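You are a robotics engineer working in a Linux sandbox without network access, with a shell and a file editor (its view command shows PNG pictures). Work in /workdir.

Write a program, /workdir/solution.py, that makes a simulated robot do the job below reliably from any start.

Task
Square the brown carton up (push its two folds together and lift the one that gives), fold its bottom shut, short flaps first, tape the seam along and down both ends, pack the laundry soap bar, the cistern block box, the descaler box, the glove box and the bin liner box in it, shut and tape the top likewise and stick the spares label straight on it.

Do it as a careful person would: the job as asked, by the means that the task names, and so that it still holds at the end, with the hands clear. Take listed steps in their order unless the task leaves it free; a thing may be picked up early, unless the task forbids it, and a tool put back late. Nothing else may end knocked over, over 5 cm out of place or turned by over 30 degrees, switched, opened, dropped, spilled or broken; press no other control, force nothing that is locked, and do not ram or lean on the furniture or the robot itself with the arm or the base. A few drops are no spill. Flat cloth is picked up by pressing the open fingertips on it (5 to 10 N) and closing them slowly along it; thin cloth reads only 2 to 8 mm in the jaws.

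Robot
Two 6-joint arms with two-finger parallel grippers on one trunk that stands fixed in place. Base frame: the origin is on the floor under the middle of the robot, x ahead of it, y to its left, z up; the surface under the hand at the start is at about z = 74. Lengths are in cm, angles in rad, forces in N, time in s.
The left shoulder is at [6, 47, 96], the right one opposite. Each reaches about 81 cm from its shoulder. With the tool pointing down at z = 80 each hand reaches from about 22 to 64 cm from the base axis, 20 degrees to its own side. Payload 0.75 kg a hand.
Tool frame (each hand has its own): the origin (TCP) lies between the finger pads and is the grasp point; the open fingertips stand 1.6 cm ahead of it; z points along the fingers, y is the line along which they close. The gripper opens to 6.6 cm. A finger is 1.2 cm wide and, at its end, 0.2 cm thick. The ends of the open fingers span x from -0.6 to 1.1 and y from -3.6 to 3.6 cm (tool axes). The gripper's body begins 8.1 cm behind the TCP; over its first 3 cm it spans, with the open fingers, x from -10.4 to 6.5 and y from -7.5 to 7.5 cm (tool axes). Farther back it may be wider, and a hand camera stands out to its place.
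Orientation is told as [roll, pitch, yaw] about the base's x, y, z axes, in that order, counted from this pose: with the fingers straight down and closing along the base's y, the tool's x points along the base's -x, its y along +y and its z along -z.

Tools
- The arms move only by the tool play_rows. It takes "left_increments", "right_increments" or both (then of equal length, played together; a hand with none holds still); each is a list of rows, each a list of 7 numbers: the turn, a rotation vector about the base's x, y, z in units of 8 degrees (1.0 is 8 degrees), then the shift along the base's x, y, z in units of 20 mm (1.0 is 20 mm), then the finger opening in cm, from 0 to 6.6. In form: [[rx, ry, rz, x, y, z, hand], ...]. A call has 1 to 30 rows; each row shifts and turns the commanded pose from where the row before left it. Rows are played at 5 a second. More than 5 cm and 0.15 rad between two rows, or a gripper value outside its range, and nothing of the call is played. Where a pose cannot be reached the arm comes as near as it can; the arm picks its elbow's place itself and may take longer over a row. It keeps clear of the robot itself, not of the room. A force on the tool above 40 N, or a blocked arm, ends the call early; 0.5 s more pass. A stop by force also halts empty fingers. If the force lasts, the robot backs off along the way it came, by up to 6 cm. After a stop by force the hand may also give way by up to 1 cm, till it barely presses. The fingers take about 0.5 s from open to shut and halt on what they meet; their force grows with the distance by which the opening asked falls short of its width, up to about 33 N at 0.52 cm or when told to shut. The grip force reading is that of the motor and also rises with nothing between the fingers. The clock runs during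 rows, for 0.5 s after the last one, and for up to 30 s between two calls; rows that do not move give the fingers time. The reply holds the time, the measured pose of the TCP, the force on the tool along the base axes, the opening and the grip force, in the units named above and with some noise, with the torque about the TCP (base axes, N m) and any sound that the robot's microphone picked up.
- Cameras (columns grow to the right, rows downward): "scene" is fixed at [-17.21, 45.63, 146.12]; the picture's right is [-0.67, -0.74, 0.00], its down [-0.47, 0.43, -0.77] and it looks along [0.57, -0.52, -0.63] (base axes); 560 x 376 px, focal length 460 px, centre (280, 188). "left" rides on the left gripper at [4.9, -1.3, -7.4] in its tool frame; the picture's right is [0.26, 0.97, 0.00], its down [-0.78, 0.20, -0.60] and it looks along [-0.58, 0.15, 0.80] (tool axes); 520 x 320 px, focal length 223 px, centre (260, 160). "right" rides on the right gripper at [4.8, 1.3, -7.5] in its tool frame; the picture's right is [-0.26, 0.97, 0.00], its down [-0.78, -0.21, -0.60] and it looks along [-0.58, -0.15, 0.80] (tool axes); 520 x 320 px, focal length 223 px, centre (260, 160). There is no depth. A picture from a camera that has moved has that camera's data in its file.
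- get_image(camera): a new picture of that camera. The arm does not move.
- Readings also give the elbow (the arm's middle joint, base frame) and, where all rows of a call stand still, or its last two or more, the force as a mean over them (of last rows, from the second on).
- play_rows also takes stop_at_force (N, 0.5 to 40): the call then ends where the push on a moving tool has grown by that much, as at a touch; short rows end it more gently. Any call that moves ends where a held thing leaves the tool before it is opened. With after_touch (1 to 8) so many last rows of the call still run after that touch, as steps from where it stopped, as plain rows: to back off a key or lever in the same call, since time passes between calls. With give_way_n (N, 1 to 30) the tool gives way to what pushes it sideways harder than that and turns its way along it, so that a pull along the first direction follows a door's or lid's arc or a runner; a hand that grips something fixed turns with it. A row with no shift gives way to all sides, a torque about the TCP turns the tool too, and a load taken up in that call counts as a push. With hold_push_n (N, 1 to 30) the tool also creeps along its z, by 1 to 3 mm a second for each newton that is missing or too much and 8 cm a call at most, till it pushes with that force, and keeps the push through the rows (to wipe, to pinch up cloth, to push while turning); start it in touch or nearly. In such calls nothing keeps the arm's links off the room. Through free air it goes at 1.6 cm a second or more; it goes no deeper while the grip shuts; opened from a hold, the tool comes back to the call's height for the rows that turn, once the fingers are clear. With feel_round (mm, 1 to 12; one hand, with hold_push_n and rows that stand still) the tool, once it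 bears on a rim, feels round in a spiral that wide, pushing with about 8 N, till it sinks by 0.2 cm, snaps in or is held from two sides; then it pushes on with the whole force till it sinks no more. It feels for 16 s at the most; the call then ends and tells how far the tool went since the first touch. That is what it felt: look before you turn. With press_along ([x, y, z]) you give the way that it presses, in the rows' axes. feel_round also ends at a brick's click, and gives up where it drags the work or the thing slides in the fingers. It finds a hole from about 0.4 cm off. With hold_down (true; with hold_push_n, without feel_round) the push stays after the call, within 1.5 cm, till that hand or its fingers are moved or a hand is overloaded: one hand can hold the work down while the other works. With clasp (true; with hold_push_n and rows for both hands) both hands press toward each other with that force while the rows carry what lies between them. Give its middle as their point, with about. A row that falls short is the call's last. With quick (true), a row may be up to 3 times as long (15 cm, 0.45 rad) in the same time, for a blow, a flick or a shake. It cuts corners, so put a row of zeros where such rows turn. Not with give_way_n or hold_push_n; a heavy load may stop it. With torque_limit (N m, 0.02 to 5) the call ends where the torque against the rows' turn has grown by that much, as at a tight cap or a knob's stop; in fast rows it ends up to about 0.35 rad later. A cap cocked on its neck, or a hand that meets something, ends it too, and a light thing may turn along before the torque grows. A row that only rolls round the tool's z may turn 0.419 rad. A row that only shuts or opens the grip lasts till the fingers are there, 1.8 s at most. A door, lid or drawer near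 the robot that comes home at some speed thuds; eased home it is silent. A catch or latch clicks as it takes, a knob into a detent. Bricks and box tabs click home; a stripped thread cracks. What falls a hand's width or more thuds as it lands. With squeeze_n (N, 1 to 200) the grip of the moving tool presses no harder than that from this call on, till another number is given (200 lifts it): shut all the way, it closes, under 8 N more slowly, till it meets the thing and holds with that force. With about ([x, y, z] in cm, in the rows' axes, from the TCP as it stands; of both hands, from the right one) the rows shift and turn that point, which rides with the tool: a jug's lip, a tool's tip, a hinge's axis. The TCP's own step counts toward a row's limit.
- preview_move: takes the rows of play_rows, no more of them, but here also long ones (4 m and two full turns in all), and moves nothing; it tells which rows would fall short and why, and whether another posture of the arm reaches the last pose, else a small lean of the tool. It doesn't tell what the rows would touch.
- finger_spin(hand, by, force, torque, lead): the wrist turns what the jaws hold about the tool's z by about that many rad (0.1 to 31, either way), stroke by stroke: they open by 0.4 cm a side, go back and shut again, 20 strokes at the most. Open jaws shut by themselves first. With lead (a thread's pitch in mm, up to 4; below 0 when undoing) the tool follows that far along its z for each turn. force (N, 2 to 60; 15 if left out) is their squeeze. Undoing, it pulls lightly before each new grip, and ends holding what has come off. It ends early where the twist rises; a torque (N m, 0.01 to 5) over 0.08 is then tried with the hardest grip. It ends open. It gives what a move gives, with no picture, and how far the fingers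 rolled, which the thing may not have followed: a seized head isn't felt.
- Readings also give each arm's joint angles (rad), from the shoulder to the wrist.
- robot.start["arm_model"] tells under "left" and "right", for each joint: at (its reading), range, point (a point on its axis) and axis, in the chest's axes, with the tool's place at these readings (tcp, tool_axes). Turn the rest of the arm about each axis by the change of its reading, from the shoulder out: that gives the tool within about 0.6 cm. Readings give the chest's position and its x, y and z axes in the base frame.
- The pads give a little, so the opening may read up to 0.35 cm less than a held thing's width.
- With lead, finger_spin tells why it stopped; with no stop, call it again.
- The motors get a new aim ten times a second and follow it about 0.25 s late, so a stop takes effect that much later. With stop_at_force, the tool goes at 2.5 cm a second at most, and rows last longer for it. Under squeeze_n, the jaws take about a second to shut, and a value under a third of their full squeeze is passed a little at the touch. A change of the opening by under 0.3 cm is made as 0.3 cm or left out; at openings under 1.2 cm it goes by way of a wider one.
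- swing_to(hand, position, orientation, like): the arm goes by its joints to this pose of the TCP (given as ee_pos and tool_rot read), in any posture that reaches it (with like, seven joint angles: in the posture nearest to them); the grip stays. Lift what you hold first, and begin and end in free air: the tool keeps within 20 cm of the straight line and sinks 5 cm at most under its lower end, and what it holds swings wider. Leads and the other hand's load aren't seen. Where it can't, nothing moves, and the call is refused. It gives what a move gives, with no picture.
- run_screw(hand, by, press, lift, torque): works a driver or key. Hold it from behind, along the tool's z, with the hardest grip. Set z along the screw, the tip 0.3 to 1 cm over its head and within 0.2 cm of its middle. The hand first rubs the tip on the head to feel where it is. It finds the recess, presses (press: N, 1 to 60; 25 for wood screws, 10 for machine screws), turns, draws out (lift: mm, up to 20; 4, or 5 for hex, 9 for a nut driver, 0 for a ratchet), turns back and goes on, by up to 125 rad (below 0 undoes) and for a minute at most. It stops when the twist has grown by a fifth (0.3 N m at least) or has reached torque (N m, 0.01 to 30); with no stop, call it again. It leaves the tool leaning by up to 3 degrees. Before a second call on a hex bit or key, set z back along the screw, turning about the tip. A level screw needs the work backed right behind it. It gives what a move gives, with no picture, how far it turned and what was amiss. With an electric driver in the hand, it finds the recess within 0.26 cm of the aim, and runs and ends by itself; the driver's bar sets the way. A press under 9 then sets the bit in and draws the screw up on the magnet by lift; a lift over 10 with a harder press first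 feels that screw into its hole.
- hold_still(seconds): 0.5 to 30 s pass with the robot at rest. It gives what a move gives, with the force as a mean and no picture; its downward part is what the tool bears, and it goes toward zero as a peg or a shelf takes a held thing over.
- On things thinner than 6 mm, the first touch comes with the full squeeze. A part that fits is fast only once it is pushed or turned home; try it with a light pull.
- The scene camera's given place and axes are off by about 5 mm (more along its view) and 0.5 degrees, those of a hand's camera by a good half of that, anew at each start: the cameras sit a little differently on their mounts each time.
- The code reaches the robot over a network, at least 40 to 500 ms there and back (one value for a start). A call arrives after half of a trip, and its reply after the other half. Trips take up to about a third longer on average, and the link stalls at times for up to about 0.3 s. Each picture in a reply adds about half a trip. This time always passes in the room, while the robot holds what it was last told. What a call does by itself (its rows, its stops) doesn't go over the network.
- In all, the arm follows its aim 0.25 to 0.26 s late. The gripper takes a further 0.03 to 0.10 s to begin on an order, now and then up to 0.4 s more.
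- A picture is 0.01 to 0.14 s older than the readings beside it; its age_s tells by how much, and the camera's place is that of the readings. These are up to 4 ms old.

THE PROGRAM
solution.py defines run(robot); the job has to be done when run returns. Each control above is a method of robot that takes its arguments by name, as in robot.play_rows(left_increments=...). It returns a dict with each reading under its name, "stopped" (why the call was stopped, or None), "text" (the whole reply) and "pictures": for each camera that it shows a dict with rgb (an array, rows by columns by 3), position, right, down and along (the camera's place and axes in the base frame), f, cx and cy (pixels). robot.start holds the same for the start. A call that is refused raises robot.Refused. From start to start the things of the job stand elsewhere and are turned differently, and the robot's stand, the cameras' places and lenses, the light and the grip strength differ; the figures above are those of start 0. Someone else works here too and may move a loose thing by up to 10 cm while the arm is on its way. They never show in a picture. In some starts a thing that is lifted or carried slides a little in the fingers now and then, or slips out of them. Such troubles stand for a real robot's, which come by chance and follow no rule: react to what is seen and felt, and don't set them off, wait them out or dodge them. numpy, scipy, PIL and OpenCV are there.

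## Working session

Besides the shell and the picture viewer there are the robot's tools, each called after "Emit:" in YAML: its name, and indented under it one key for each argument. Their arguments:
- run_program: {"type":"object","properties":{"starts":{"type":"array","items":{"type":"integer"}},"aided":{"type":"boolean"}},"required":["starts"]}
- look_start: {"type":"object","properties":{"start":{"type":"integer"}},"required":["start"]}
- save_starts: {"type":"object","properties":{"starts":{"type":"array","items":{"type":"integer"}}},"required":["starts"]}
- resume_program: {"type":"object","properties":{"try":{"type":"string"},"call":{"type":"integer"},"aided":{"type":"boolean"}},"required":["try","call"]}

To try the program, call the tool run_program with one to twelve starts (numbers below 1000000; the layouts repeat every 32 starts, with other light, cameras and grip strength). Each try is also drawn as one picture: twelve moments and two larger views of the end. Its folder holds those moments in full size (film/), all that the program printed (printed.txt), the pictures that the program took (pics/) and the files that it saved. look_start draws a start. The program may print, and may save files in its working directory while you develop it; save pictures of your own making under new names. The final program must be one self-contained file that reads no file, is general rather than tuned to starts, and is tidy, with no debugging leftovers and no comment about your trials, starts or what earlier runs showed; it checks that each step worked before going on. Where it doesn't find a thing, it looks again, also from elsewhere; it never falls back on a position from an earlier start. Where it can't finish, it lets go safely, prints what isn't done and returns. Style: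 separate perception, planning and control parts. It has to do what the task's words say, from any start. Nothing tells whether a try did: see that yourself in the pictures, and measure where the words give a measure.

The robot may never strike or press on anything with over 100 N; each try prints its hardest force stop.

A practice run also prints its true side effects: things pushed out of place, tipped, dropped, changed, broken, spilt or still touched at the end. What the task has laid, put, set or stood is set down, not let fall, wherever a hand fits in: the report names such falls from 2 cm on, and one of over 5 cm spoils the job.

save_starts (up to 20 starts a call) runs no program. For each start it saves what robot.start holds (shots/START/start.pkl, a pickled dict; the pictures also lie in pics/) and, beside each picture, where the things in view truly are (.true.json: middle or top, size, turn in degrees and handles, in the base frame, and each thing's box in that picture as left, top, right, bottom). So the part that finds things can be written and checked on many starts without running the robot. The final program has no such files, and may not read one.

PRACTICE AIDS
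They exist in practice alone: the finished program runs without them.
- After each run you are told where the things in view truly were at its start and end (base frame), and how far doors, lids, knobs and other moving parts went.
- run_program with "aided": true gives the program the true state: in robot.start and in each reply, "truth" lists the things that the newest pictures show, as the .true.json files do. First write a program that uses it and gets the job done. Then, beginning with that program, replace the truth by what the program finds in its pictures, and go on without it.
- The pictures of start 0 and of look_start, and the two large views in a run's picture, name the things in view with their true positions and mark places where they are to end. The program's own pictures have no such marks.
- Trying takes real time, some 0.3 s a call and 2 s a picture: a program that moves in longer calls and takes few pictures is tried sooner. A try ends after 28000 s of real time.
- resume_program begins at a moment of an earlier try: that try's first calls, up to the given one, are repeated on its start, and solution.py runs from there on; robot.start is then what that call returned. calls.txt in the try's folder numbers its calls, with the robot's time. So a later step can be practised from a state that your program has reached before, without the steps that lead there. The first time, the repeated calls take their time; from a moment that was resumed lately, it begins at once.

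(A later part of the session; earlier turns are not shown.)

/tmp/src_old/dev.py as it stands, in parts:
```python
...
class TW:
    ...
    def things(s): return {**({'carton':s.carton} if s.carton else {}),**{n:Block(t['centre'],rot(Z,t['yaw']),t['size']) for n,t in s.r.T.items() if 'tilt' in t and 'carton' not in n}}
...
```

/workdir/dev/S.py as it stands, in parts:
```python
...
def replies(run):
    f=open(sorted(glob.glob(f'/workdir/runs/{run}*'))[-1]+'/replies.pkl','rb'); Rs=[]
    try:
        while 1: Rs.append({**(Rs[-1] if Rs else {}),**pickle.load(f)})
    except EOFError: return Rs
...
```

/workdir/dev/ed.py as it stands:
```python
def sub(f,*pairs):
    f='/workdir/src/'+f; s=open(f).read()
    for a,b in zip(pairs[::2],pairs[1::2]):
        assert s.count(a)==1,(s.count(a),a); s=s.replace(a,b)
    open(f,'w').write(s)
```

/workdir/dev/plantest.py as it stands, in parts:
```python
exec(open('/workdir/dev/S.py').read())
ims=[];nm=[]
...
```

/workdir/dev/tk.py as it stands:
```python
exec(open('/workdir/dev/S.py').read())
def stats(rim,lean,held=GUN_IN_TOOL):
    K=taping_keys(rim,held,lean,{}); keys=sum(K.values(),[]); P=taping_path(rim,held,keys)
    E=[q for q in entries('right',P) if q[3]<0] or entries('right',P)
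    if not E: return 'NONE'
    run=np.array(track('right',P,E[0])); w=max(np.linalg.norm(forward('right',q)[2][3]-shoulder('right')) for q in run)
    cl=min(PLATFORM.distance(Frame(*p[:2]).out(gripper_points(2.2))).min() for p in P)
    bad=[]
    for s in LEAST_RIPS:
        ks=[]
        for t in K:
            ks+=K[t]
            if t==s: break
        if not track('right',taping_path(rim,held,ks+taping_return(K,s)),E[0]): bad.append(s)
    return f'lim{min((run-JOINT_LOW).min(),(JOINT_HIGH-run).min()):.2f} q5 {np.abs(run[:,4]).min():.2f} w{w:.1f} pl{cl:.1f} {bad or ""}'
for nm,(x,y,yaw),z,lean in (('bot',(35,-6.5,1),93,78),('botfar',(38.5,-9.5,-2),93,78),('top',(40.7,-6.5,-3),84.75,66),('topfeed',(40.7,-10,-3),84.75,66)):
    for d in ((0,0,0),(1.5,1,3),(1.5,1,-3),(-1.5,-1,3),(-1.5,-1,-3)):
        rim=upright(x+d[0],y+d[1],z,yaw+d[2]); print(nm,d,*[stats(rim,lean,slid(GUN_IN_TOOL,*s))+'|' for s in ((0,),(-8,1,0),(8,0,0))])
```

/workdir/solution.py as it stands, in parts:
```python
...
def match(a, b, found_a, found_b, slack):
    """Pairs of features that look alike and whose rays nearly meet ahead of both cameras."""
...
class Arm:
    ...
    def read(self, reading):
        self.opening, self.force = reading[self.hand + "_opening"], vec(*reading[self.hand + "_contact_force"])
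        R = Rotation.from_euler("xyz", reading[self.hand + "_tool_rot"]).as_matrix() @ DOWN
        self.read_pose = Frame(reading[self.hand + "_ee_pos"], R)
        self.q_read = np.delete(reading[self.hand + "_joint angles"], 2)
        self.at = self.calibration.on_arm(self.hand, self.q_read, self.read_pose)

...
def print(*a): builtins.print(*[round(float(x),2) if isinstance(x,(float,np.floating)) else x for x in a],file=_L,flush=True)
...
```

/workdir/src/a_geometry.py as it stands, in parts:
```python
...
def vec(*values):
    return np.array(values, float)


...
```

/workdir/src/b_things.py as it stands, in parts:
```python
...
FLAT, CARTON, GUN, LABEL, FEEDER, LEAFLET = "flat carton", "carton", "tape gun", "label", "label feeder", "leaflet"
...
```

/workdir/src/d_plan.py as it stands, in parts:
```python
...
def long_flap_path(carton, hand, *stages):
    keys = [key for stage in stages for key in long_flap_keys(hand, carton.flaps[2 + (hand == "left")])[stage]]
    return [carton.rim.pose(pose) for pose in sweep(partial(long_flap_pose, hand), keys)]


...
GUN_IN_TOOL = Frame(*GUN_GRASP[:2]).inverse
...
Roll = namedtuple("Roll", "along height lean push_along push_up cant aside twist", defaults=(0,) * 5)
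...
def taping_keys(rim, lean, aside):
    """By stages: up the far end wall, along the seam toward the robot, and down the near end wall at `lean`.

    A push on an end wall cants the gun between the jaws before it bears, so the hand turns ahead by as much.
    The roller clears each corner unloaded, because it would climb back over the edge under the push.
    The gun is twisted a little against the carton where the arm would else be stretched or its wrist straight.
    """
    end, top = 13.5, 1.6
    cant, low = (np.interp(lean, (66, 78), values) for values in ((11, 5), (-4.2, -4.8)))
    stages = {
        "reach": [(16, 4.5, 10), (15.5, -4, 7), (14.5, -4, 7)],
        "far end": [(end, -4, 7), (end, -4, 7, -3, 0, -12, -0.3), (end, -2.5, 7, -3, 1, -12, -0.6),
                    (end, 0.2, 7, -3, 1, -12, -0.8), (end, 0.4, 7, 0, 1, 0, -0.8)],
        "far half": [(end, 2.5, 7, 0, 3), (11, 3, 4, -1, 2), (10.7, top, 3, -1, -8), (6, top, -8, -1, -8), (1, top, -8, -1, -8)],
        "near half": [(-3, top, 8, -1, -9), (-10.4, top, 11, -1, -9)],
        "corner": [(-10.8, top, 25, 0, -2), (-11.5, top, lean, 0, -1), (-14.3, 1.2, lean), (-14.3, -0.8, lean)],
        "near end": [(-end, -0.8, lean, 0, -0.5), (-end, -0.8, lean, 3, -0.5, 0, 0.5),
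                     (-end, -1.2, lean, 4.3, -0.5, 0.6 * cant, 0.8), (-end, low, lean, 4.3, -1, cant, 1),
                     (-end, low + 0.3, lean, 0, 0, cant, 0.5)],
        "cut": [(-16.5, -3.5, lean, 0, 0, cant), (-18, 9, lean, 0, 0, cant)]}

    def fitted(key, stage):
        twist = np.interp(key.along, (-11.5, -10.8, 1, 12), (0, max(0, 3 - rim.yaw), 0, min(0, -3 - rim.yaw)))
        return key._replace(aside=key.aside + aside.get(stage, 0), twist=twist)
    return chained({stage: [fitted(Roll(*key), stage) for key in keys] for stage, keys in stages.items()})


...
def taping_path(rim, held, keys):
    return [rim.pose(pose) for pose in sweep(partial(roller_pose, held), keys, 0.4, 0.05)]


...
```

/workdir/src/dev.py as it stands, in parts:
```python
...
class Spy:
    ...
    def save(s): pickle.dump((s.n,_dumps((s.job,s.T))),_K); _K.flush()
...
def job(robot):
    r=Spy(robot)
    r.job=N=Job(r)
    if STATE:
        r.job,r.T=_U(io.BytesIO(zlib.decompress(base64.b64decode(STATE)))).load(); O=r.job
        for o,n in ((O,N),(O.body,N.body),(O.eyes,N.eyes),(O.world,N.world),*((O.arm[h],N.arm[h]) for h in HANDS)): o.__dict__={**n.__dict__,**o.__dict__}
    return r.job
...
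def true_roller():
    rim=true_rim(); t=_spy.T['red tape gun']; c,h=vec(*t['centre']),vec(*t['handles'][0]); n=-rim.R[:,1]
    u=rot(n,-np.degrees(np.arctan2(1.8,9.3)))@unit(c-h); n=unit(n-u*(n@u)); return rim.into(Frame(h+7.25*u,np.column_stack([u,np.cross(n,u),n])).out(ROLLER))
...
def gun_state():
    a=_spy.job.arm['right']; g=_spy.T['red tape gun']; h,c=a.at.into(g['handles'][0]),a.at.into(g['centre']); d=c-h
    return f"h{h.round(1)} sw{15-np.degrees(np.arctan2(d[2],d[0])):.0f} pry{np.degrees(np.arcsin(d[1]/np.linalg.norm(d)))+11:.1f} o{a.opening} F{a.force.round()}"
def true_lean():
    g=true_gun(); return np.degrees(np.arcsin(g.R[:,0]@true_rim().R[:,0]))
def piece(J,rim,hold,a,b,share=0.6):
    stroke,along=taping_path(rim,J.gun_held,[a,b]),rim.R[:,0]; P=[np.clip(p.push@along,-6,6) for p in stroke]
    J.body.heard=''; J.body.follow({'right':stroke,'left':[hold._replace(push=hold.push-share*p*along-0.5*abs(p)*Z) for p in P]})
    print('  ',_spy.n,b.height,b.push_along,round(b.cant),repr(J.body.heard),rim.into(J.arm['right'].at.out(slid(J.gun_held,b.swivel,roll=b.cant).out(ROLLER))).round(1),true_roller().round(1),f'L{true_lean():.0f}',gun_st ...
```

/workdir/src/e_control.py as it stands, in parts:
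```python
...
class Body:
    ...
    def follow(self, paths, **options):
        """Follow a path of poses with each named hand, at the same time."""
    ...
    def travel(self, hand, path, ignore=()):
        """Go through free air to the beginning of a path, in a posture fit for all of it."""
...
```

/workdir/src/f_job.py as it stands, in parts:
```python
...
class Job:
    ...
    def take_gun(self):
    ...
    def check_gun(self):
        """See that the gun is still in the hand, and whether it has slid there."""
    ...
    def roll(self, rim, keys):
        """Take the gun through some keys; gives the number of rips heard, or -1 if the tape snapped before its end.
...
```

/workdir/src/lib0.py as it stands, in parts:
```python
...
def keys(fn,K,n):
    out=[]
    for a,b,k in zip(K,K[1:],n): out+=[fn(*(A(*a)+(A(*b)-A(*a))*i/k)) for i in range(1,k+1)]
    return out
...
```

```bash
cd /workdir && export OMP_NUM_THREADS=1 && cat > dev/strips.py <<'E'
import glob,re,sys
for run in sys.argv[1:]:
  for d in sorted(glob.glob(f'/workdir/runs/{run}*')):
    row=None; rows=[]; lean=''
    for l in open(d+'/log.txt'):
        if 'tape_seam' in l and not l.startswith('EXC'): lean=l.split()[-1]+'*'
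        m=re.match(r'   r (\d+) (\S+) (\S+) (\S*) \[(.*?)\] \[(.*?)\]',l)
        if not m: continue
        t=[float(x) for x in m[6].split()]; k=float(m[2])
        if 14<k<15: row=[d.split('/')[-1].replace('start',''),lean,m[1]]; rows.append(row); lean=lean[:2]+' '; row.append(f'({t[1]:.1f})')
        elif k==13.5: row.append(f'F{m[3]}({t[1]:.1f} {t[2]:.1f})')
        elif k==1 or k==-10.4: row.append(f'T{m[3]}({t[1]:.1f})')
        elif k==-14.3: row.append(f'C{m[3]}({t[1]:.1f} {t[2]:.1f})')
        elif k==-13.5: row.append(f'N{m[3]}{"s"*m[4].count("snap")}({t[1]:.1f} {t[2]:.1f})')
    for r in rows:
        if '*' in r[1] or len(sys.argv[1])>3: print(*r)
E
python3 dev/strips.py 134 138 | cut -c1-110; grep -A12 '^    stages = {' runs/134_start47/solution.py | grep -A11 '"reach": \[(16'; python3 - <<'E'
exec(open('/workdir/dev/S.py').read())
for r,off,ns in (('140',591,(652,653,661,662,670,671,761,762)),('139',547,(608,609,627,628,686,687))):
    R=replies(r); print([(n,[l for l in R[n-off]['text'].split('\n') if l.startswith('heard')]) for n in ns])
E
```

```text
134_32 78* 223 (-0.0) F2(1.1 -0.2) T4(0.4) T6(0.5) C0(0.0 -0.1) N2(-0.6 -5.6)
134_32 66* 573 (0.4) F2(1.6 0.3) T4(1.1) T5(1.0) C1(0.6 0.5) N2s(-0.8 -5.1)
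134_33 78* 232 (-0.2) F2(0.5 0.4) T3(-0.6) T6(-0.3) C0(-0.8 0.2) N2(-1.0 -4.5)
134_33 66* 653 (0.4) F3(1.3 0.9) T0(0.0)
134_36 78* 274 (-0.8) F2(-0.1 -0.2) T3(0.0) T5(-0.2) C0(-0.5 -0.1) N2(-0.7 -5.6)
134_36 66* 640 (0.2) F2(1.7 -0.0) T3(1.3) T6(1.3) C0(0.7 0.3) N1s(-0.6 -5.3)
134_45 78* 245 (0.0) F2(1.4 0.6) T4(0.1) T6(0.5) C0(-0.6 0.4) N2(-1.0 -4.8)
134_46 78* 257 (0.2) F3(0.6 0.1) T4(0.2) T6(1.0) C0(-0.3 0.1) N2(-0.1 -3.6)
134_47 78* 375 (0.1) F3(0.6 0.0) T4(-0.1) T6(-0.3) C0(-0.8 -0.0) N2(-0.9 -5.2)
134_47 66* 724 (0.3) F2(1.5 0.9) T1(1.4)
134_47 66* 839 (0.0) F2(0.8 0.5) T1(-1.2)
134_47 66* 896 (0.4) F2(0.9 0.3) T3(-0.1) T5(0.0) C1(0.4 -0.2) N2s(-0.9 -5.4)
134_50 78* 253 (-0.2) F4(0.5 0.7) T4(-0.7) T-1(-1.1)
134_50 66* 641 (-0.1) F3(0.8 0.4) T4(-0.3) T6(-0.2) C0(-0.1 0.4) N3(-0.8 -3.6)
134_52 78* 230 (-0.2) F3(0.8 -0.3) T4(0.4) T5(-0.3) C0(0.1 0.0) N1(-1.5 -6.4)
134_53 78* 222 (-0.2) F3(0.9 0.0) T3(-0.1) T6(-0.3) C0(-0.9 0.1) N1(-1.8 -5.4)
134_53 66* 583 (-0.7) F2(0.3 0.3) T4(0.4) T6(0.8) C0(0.5 0.3) N2s(-0.9 -4.9)
134_54 78* 258 (-0.5) F2(-0.0 0.5) T3(0.3) T6(-0.1) C0(-0.5 0.3) N1(-1.0 -6.1)
134_54 66* 607 (-0.4) F2(0.6 0.5) T4(0.0) T6(0.2) C0(0.3 0.4) N1(-2.1 -5.4)
138_45 78* 237 (-0.2) F2(-0.2 -0.1) T4(0.2) T6(0.7) C0(-0.3 0.6) N2(-0.3 -5.7)
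138_45 66* 607 (-0.6) F2(-0.6 0.2) T4(0.2) T6(0.7) C0(0.4 0.6) N2(-0.3 -4.4)
138_46 78* 234 (0.8) F3(-0.3 -0.3) T4(-0.6) T2(0.0)
138_46 66* 630 (-0.5) F3(0.5 0.2) T4(1.3) T6(1.1) C0(0.9 0.5) N2(-0.0 -4.4)
138_47 78* 230 (0.4) F3(0.4 -0.6) T4(0.5) T6(0.8) C0(-0.1 0.1) N2(-0.1 -5.5)
138_47 66* 586 (0.2) F2(0.7 -0.5) T4(1.4) T6(1.8) C0(1.5 0.3) N2s(0.8 -5.0)
138_48 78* 279 (0.7) F2(0.5 -0.7) T4(0.1) T5(0.2) C0(-0.3 -0.3) N2(-0.8 -6.4)
138_48 66* 693 (0.5) F2(0.3 -0.6) T4(0.3) T6(0.4) C0(0.3 0.2) N1s(-1.0 -5.6)
138_52 78* 243 (-0.2) F3(0.5 -0.7) T4(0.9) T5(0.2) C0(-0.3 0.0) N1(-1.2 -7.3)
138_52 66* 648 (0.2) F2(0.7 -0.4) T3(0.7) T6(1.0) C0(1.9 0.2) N0ss(-0.2 -7.3)
138_52 66* 722 (0.3) F2(0.9 -0.5) T-1(1.8)
138_52 66* 791 (0.4) F2(0.6 -0.4) T-1(2.2)
138_52 66* 882 (0.0) F2(0.8 -0.5) T-1(2.1)
138_55 78* 228 (-0.9) F3(-0.3 -0.5) T4(0.9) T5(0.6) C0(0.2 -0.0) N2(-0.1 -5.7)
138_56 78* 219 (-0.9) F2(0.3 -0.6) T4(1.4) T5(1.6) C0(0.9 0.2) N2(-0.4 -6.2)
138_56 66* 582 (-1.0) F2(0.6 -0.3) T-1(1.3)
138_57 78* 309 (-0.9) F3(0.1 -0.8) T-1(1.2)
138_59 78* 221 (0.2) F2(0.5 -0.4) T5(0.9) T5(0.9) C0(0.1 0.3) N2(-0.3 -5.2)
138_59 66* 599 (0.2) F2(0.2 0.4) T4(0.3) T6(0.4) C0(0.2 1.0) N2(-1.1 -4.4)
138_60 78* 243 (0.1) F2(0.5 -0.9) T4(0.5) T5(0.7) C0(0.1 0.0) N1(-0.9 -6.9)
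138_60 66* 604 (0.3) F2(1.0 -0.4) T-1(1.1)
138_60 66* 664 (0.3) F1(1.1 -0.5)
138_60 66* 722 (0.0) F2(1.0 -0.5) T-1(1.1)
138_60 66* 800 (0.3) F2(1.1 -0.5) T-1(1.8)
138_61 78* 236 (0.0) F3(-0.3 -0.7) T5(0.1) T5(-0.5) C0(-0.6 0.2) N2(-0.1 -4.7)
138_61 66* 593 (0.4) F2(0.7 -0.1) T4(0.1) T6(0.3) C0(0.1 0.7) N3(-0.3 -4.2)
138_62 78* 282 (-0.6) F3(-0.4 -0.5) T4(0.3) T5(0.3) C0(0.1 0.0) N2(-0.3 -5.3)
138_62 66* 634 (-0.0) F2(0.5 -0.2) T4(0.7) T6(1.2) C0(0.7 0.9) N2(-0.6 -5.1)
        "reach": [(16, 4.5, 10), (15.5, -3.8, 7), (14.3, -3.8, 7)],
        "far end": [(end, -3.8, 7), (end, -3.8, 7, -3, 0, -12), (end, -2.5, 7, -3, 1, -12), (end, 0, 7, -3, 1, -12), (end, 0.3, 7, 0, 1)],
        "far half": [(end, 2.5, 5, 0, 3), (12, 3, 0, -1, 2), (11.7, top, 0, 0, -8), (7, top, -8, -1, -8), (1, top, -8, -1, -8)],
        "near half": [(-3, top, 8, -1, -9), (-10.4, top, 11, -1, -9)],
        "corner": [(-10.8, top, 25, 0, -2), (-11.5, top, lean, 0, -1), (-14.3, 1.2, lean), (-14.3, -0.8, lean)],
        "near end": [(-end, -0.8, lean, 0, -0.5), (-end, -0.8, lean, 3, -0.5), (-end, -1.2, lean, 4.3, -0.5, 0.6 * cant),
                     (-end, -4, lean, 4.3, -1, cant), (-end, -4, lean, 0, 0, cant)],
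        "cut": [(-16.5, -3.5, lean, 0, 0, cant), (-18, 9, lean, 0, 0, cant)]}

    def fitted(key, stage):
        twist = np.interp(key.along, (-11.5, -10.8, 1, 12), (0, max(0, 3 - rim.yaw), 0, min(0, -3 - rim.yaw)))
        return key._replace(aside=aside.get(stage, 0), twist=twist, swivel=swivel * (key.along < 5))
[(652, []), (653, ['heard: snap, rip, rip, rip']), (661, []), (662, ['heard: snap, rip, rip, rip']), (670, []), (671, ['heard: snap, rip, rip']), (761, []), (762, ['heard: rip, rip, rip'])]
[(608, []), (609, ['heard: snap, rip, rip, rip']), (627, ['heard: rip']), (628, ['heard: rip, rip, rip']), (686, ['heard: rip']), (687, ['heard: rip, rip, rip'])]
```

```bash
cd /workdir && sed -i 's/taping_keys(rim,held,lean/taping_keys(rim,lean/' dev/tk.py && PYTHONPATH=dev python3 - <<'E'
from ed import sub
sub('d_plan.py','''(10.7, top, 3, -1, -8), (6, top, -8, -1, -8), (1, top, -8, -1, -8)],''','''(10.8, top, 3, -1, -5), (11.7, top, 4, 0, -7),
                     (11.2, top, 3, -1, -8), (6, top, -8, -1, -8), (1, top, -8, -1, -8)],''')
s=open('/workdir/src/dev.py').read()
s=s[:s.index('def piece(')]+'''def pieces(J,rim,keys,step=1.0):
    K=[keys[0]]
    for a,b in zip(keys,keys[1:]): K+=[Roll(*k) for k in np.linspace(a,b,2+int(np.hypot(a[0]-b[0],a[1]-b[1])/step-.01))[1:]]
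    hold,along=J.arm['left'].want,rim.R[:,0]
    for a,b in zip(K,K[1:]):
        stroke=taping_path(rim,J.gun_held,[a,b]); P=[np.clip(p.push@along,-3,3)*(abs(b.along)>13) for p in stroke]
        J.body.heard=''; J.body.follow({'right':stroke,'left':[hold._replace(push=hold.push-p*along-abs(p)*Z) for p in P]})
        print(' ',_spy.n,*vec(b.along,b.aside,b.height,b.push_along,b.push_up,b.cant).round(1),repr(J.body.heard),true_roller().round(1),f'L{true_lean():.0f}',gun_state())
def to_far_end(J,lean):
    J.take_gun(); J.check_gun(); rim=J.world.things[CARTON].rim; K=taping_keys(rim,lean,{})
    J.body.travel("right", taping_path(rim, GUN_IN_TOOL, sum(K.values(), [])), [GUN]); J.check_gun(); J.roll(rim,K['reach']); _spy.save(); print(_spy.n,'saved',J.body.reply['right_grip_force'])
    return rim,K
'''
open('/workdir/src/dev.py','w').write(s)
E
dev/b 140_start52 625 <<'E'
def run(robot):
    J=job(robot); rim,K=to_far_end(J,66)
    pieces(J,rim,K['far end'],1.4); J.check_gun(); pieces(J,rim,K['far half'][:-2],1.4); J.roll(rim,K['far half'][-3:])
    J.body.follow({'left':long_flap_path(J.world.things[CARTON], "left", "aside")}); J.roll(rim,K['near half']); _spy.save(); print(_spy.n,'saved')
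    pieces(J,rim,K['corner'],3); J.check_gun(); pieces(J,rim,K['near end'],0.8)
E
```

```text
(no output)
```

Emit:
resume_program:
  try: "140_start52"
  call: 625
  aided: true

```text
start 52: the program ran to its end; ended at 1769 s after 59 calls; force stops 0; side effects: sp carton front top is still touched; sp gun is still touched; picture: runs/141_start52/film.png
truly, at the start (base frame, cm): brown carton middle [35.0, -0.4, 74.2], turned -101.0 degrees; laundry soap bar middle [31.8, 22.2, 75.7], turned -26.0 degrees; brown carton inside top [30.3, 0.5, 82.8], turned -101.0 degrees; cistern block box middle [27.4, 36.3, 75.5], turned 111.0 degrees; descaler box middle [38.1, 44.2, 75.8], turned -16.0 degrees; glove box middle [33.3, -33.5, 75.9], turned -20.0 degrees; bin liner box middle [61.3, -32.0, 76.0], turned 21.0 degrees; spares label middle [50.6, 23.2, 81.5], turned -58.0 degrees; brown carton back wall middle [31.9, -17.1, 75.2], turned to 178.0 degrees (shut 90.0, open 0.0); brown carton left wall middle [35.6, 3.1, 74.9], turned to 2.0 degrees (shut 90.0, open 0.0); brown carton back top flap middle [41.3, -18.9, 75.2], turned to 0.0 degrees (shut 90.0, open 0.0); label feeder middle [52.8, 24.6, 77.7], turned -58.0 degrees; brown carton front top flap middle [44.4, -2.2, 74.2], turned to 0.0 degrees (shut 90.0, open 0.0); brown carton back bottom flap middle [22.4, -15.3, 75.2], turned to 0.0 degrees (shut 90.0, open 0.0); brown carton left top flap middle [44.7, 1.4, 74.9], turned to 0.0 degrees (shut 90.0, open 0.0); brown carton front bottom flap middle [25.5, 1.4, 74.2], turned to 0.0 degrees (shut 90.0, open 0.0)
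truly, at the end (base frame, cm): brown carton middle [40.3, 2.0, 79.5], turned -2.0 degrees; spares label middle [50.6, 23.2, 81.5], turned -58.0 degrees; brown carton front top flap middle [40.1, -2.4, 84.8], turned to 90.2 degrees (shut 90.0, open 0.0); brown carton left top flap middle [32.4, -6.3, 84.4], turned to 90.0 degrees (shut 90.0, open 0.0); red tape gun middle [16.1, -4.9, 93.9], turned -3.0 degrees; brown carton left wall middle [28.1, -6.3, 79.5], turned to 87.8 degrees (shut 90.0, open 0.0); brown carton back top flap middle [40.4, -11.1, 84.8], turned to 90.2 degrees (shut 90.0, open 0.0); brown carton right top flap middle [48.1, -7.2, 84.4], turned to 90.0 degrees (shut 90.0, open 0.0); brown carton back wall middle [40.3, -15.4, 79.5], turned to 92.2 degrees (shut 90.0, open 0.0); label feeder middle [52.8, 24.6, 77.7], turned -58.0 degrees; carton leaflet middle [75.8, -1.2, 87.3], turned -92.0 degrees
truly, parts that move: brown carton back wall turns from 90 (shut) to 0 (open) degrees: 178 at the start, 92.2 to 178 on the way, 92.2 at the end; brown carton left wall turns from 90 (shut) to 0 (open) degrees: 2 at the start, 2 to 87.8 on the way, 87.8 at the end; brown carton back top flap turns from 90 (shut) to 0 (open) degrees: 0 at the start, 0 to 90.3 on the way, 90.2 at the end; brown carton front top flap turns from 90 (shut) to 0 (open) degrees: 0 at the start, -1.4 to 90.2 on the way, 90.2 at the end; brown carton back bottom flap turns from 90 (shut) to 0 (open) degrees: 0 at the start, 0 to 0 on the way, 0 at the end; brown carton left top flap turns from 90 (shut) to 0 (open) degrees: 0 at the start, 0 to 102.5 on the way, 90 at the end; brown carton front bottom flap turns from 90 (shut) to 0 (open) degrees: 0 at the start, 0 to 0 on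 the way, 0 at the end; brown carton right top flap turns from 90 (shut) to 0 (open) degrees: 75.4 at the start, 75.4 to 98.4 on the way, 90 at the end
```

```bash
cd /workdir && dev/l 150
```

```text
/workdir/runs/141_start52 684 1768.5 s play_rows
625 take_gun
625 settle_gun
   r 648 14.5 0  [14.2 -0.1 -5.2] [14.  -0.3 -5.3] 1.2
648 saved 26.2
  649 13.5 0.0 -4.0 0.0 0.0 0.0 '' [13.5  0.  -4. ] L7 h[-5.2  0.1 -1.8] sw1 pry0.7 o2.2 F[16.  6. -7.]
  650 13.5 -0.3 -4.0 -3.0 0.0 -12.0 'rip' [13.3  0.2 -4. ] L7 h[-4.8  1.  -1.9] sw-2 pry-8.9 o2.42 F[17.  4. -8.]
  651 13.5 -0.4 -3.2 -3.0 0.5 -12.0 'rip' [13.3  0.2 -3.4] L7 h[-4.8  1.2 -2. ] sw-2 pry-9.8 o2.45 F[  6.   1. -11.]
  652 13.5 -0.6 -2.5 -3.0 1.0 -12.0 '' [13.3 -0.1 -2.4] L7 h[-4.8  1.1 -1.9] sw-1 pry-9.6 o2.45 F[12.  3. -9.]
  653 13.5 -0.7 -1.2 -3.0 1.0 -12.0 'rip' [13.3  0.2 -1.3] L7 h[-4.8  1.1 -1.9] sw-2 pry-9.7 o2.45 F[  7.   1. -10.]
  654 13.5 -0.8 0.2 -3.0 1.0 -12.0 'rip' [12.9  0.2  0.7] L7 h[-4.7  1.2 -2. ] sw-2 pry-10.3 o2.45 F[ 4.  1. -8.]
  655 13.5 -0.8 0.4 0.0 1.0 0.0 '' [13.4 -0.1  0.7] L7 h[-4.6  0.1 -2. ] sw-1 pry0.6 o2.2 F[ 1.  1. -8.]
  658 13.5 -0.4 1.5 0.0 2.0 0.0 '' [13.5 -0.1  1.8] L6 h[-4.6  0.1 -2. ] sw-2 pry0.9 o2.2 F[ 3. -0. -9.]
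  659 13.5 0.0 2.5 0.0 3.0 0.0 '' [13.5  0.2  3.1] L6 h[-4.6  0.1 -2. ] sw-1 pry1.0 o2.2 F[ 3.  1. -9.]
  660 12.2 0.0 2.8 -0.5 2.5 0.0 '' [11.7  0.8  3.4] L4 h[-4.6  0.1 -2. ] sw-2 pry1.1 o2.2 F[17.  7. -5.]
  661 11.0 0.0 3.0 -1.0 2.0 0.0 '' [10.   0.9  3.6] L2 h[-4.6  0.1 -2. ] sw-1 pry0.6 o2.2 F[16.  7. -4.]
  662 10.9 0.0 2.3 -1.0 -1.5 0.0 '' [9.9 0.8 2.8] L2 h[-4.6  0.1 -2. ] sw-2 pry0.6 o2.2 F[ 2.  1. -2.]
  663 10.8 0.0 1.6 -1.0 -5.0 0.0 '' [10.   0.6  1.6] L3 h[-4.6  0.1 -2. ] sw-2 pry0.3 o2.2 F[-1.  0. -0.]
  664 11.7 0.0 1.6 0.0 -7.0 0.0 '' [11.9 -0.4  1.4] L4 h[-4.6  0.1 -2. ] sw-2 pry0.5 o2.2 F[-12.  -6.  -4.]
  665 11.2 0.0 1.6 -1.0 -8.0 0.0 '' [11.8 -0.4  1.4] L4 h[-4.6  0.1 -2. ] sw-1 pry0.4 o2.2 F[6. 2. 1.]
   r 666 1 3  [0.9 0.2 1.5] [0.8 0.5 1.4] 0.4
   r 669 -10.4 3  [-10.8  -0.2   1.4] [-11.    0.7   1.4] 0.4
669 saved
  670 -10.8 0.0 1.6 0.0 -2.0 0.0 '' [-11.2   1.1   2.2] L24 h[-4.8 -0.1 -2.1] sw-2 pry1.5 o2.2 F[ 7.  7. -8.]
  672 -11.5 0.0 1.6 0.0 -1.0 0.0 '' [-11.7   0.5   2.7] L65 h[-4.8 -0.2 -2.1] sw-2 pry1.4 o2.2 F[1. 1. 1.]
  673 -14.3 0.0 1.2 0.0 0.0 0.0 '' [-14.2   0.6   2.6] L66 h[-4.8 -0.2 -2.1] sw-2 pry1.3 o2.2 F[ 1. -3. -1.]
  674 -14.3 0.0 -0.8 0.0 0.0 0.0 '' [-14.1   0.7   1.1] L67 h[-4.9 -0.2 -2.1] sw-2 pry0.7 o2.2 F[0. 2. 1.]
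  677 -13.5 0.0 -0.8 0.0 -0.5 0.0 '' [-13.5  -0.    0.5] L66 h[-4.9 -0.2 -2.1] sw-1 pry1.2 o2.2 F[-0.  6. -9.]
  678 -13.5 0.5 -0.8 3.0 -0.5 0.0 '' [-11.6  -0.3   1.3] L68 h[-4.8 -0.2 -2.1] sw-1 pry0.9 o2.2 F[-0. -6.  0.]
  679 -13.5 0.8 -1.2 4.3 -0.5 6.6 '' [-10.2  -0.3   2.5] L73 h[-4.8 -0.3 -2.1] sw-1 pry1.2 o2.2 F[ 1. -5. -0.]
  680 -13.5 0.8 -2.0 4.3 -0.6 7.7 '' [-10.1  -0.2   2. ] L74 h[-4.8 -0.3 -2.1] sw-1 pry1.6 o2.2 F[-1. -5.  1.]
  681 -13.5 0.9 -2.7 4.3 -0.8 8.8 '' [-10.    0.1   1.5] L75 h[-4.8 -0.2 -2.1] sw-2 pry1.3 o2.2 F[-2. -4.  1.]
  682 -13.5 1.0 -3.4 4.3 -0.9 9.9 '' [-9.7 -0.2  1.2] L76 h[-4.8 -0.3 -2.1] sw-1 pry1.4 o2.2 F[ 0. -6.  2.]
  683 -13.5 1.0 -4.2 4.3 -1.0 11.0 '' [-9.4  0.2  1.2] L79 h[-4.8 -0.2 -2.1] sw-2 pry1.2 o2.2 F[-1. -5.  2.]
  684 -13.5 0.5 -3.9 0.0 0.0 11.0 '' [-11.4   0.7   1.1] L78 h[-4.8 -0.3 -2.1] sw-1 pry1.4 o2.2 F[  1.   7. -11.]
```

```bash
cd /workdir; wc -l src/*.py; ls runs | tail -20; ls keep; cat dev/all; cat dev/b
```

```text
   308 src/a_geometry.py
   199 src/b_perception.py
   312 src/b_things.py
   132 src/c_travel.py
   494 src/d_plan.py
   120 src/d_site.py
   137 src/dev.py
     6 src/devend.py
   329 src/e_control.py
     5 src/exp.py
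   502 src/f_job.py
   221 src/lib0.py
    48 src/x0.py
  2813 total
134_start54
134_start55
135_start47
136_start47
137_start47
138_start45
138_start46
138_start47
138_start48
138_start52
138_start55
138_start56
138_start57
138_start59
138_start60
138_start61
138_start62
139_start60
140_start52
141_start52
122.py
src122
#!/bin/bash
# all [RUN CALL STEP]: the whole job with retries
cd /workdir; dev/b $1 $2 <<F
def run(robot):
    J=job(robot)
    for k,(n,s) in enumerate(J.steps()):
        if k>=${3:-0} and k<${4:-99}: _spy.save(); print(_spy.n,'STEP',k); J.attempt(s)
    print('DONE')
F
#!/bin/bash
# b [k] [RUN CALL]
rm -f /workdir/v/a.png
cd /workdir; if [ "$1" = k ]; then shift; else cat > src/exp.py; fi
python3 - $1 $2 > /tmp/state.py <<'P'
import sys,glob,pickle,base64
st=None; n=int(sys.argv[2]) if len(sys.argv)>2 else 0
if n:
    try:
        f=open(sorted(glob.glob(f'runs/{sys.argv[1]}*'))[0]+'/states.pkl','rb')
        while st is None:
            k,s=pickle.load(f)
            if k==n: st=base64.b64encode(s).decode()
    except (OSError,EOFError): print('no state',file=sys.stderr)
print(f'\nFROM={n}; STATE={st!r}; VERB=0')
print("STEPS='park pack slide_flat square_up stand_up carry shut_and_tape fold_short_flap shut_long_flaps fetch_gun settle_gun take_gun lay_gun tape_seam stick_label'.split()")
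P
cat src/[a-f]*_*.py /tmp/state.py src/dev.py src/exp.py src/devend.py > solution.py
python3 dev/names.py solution.py
```

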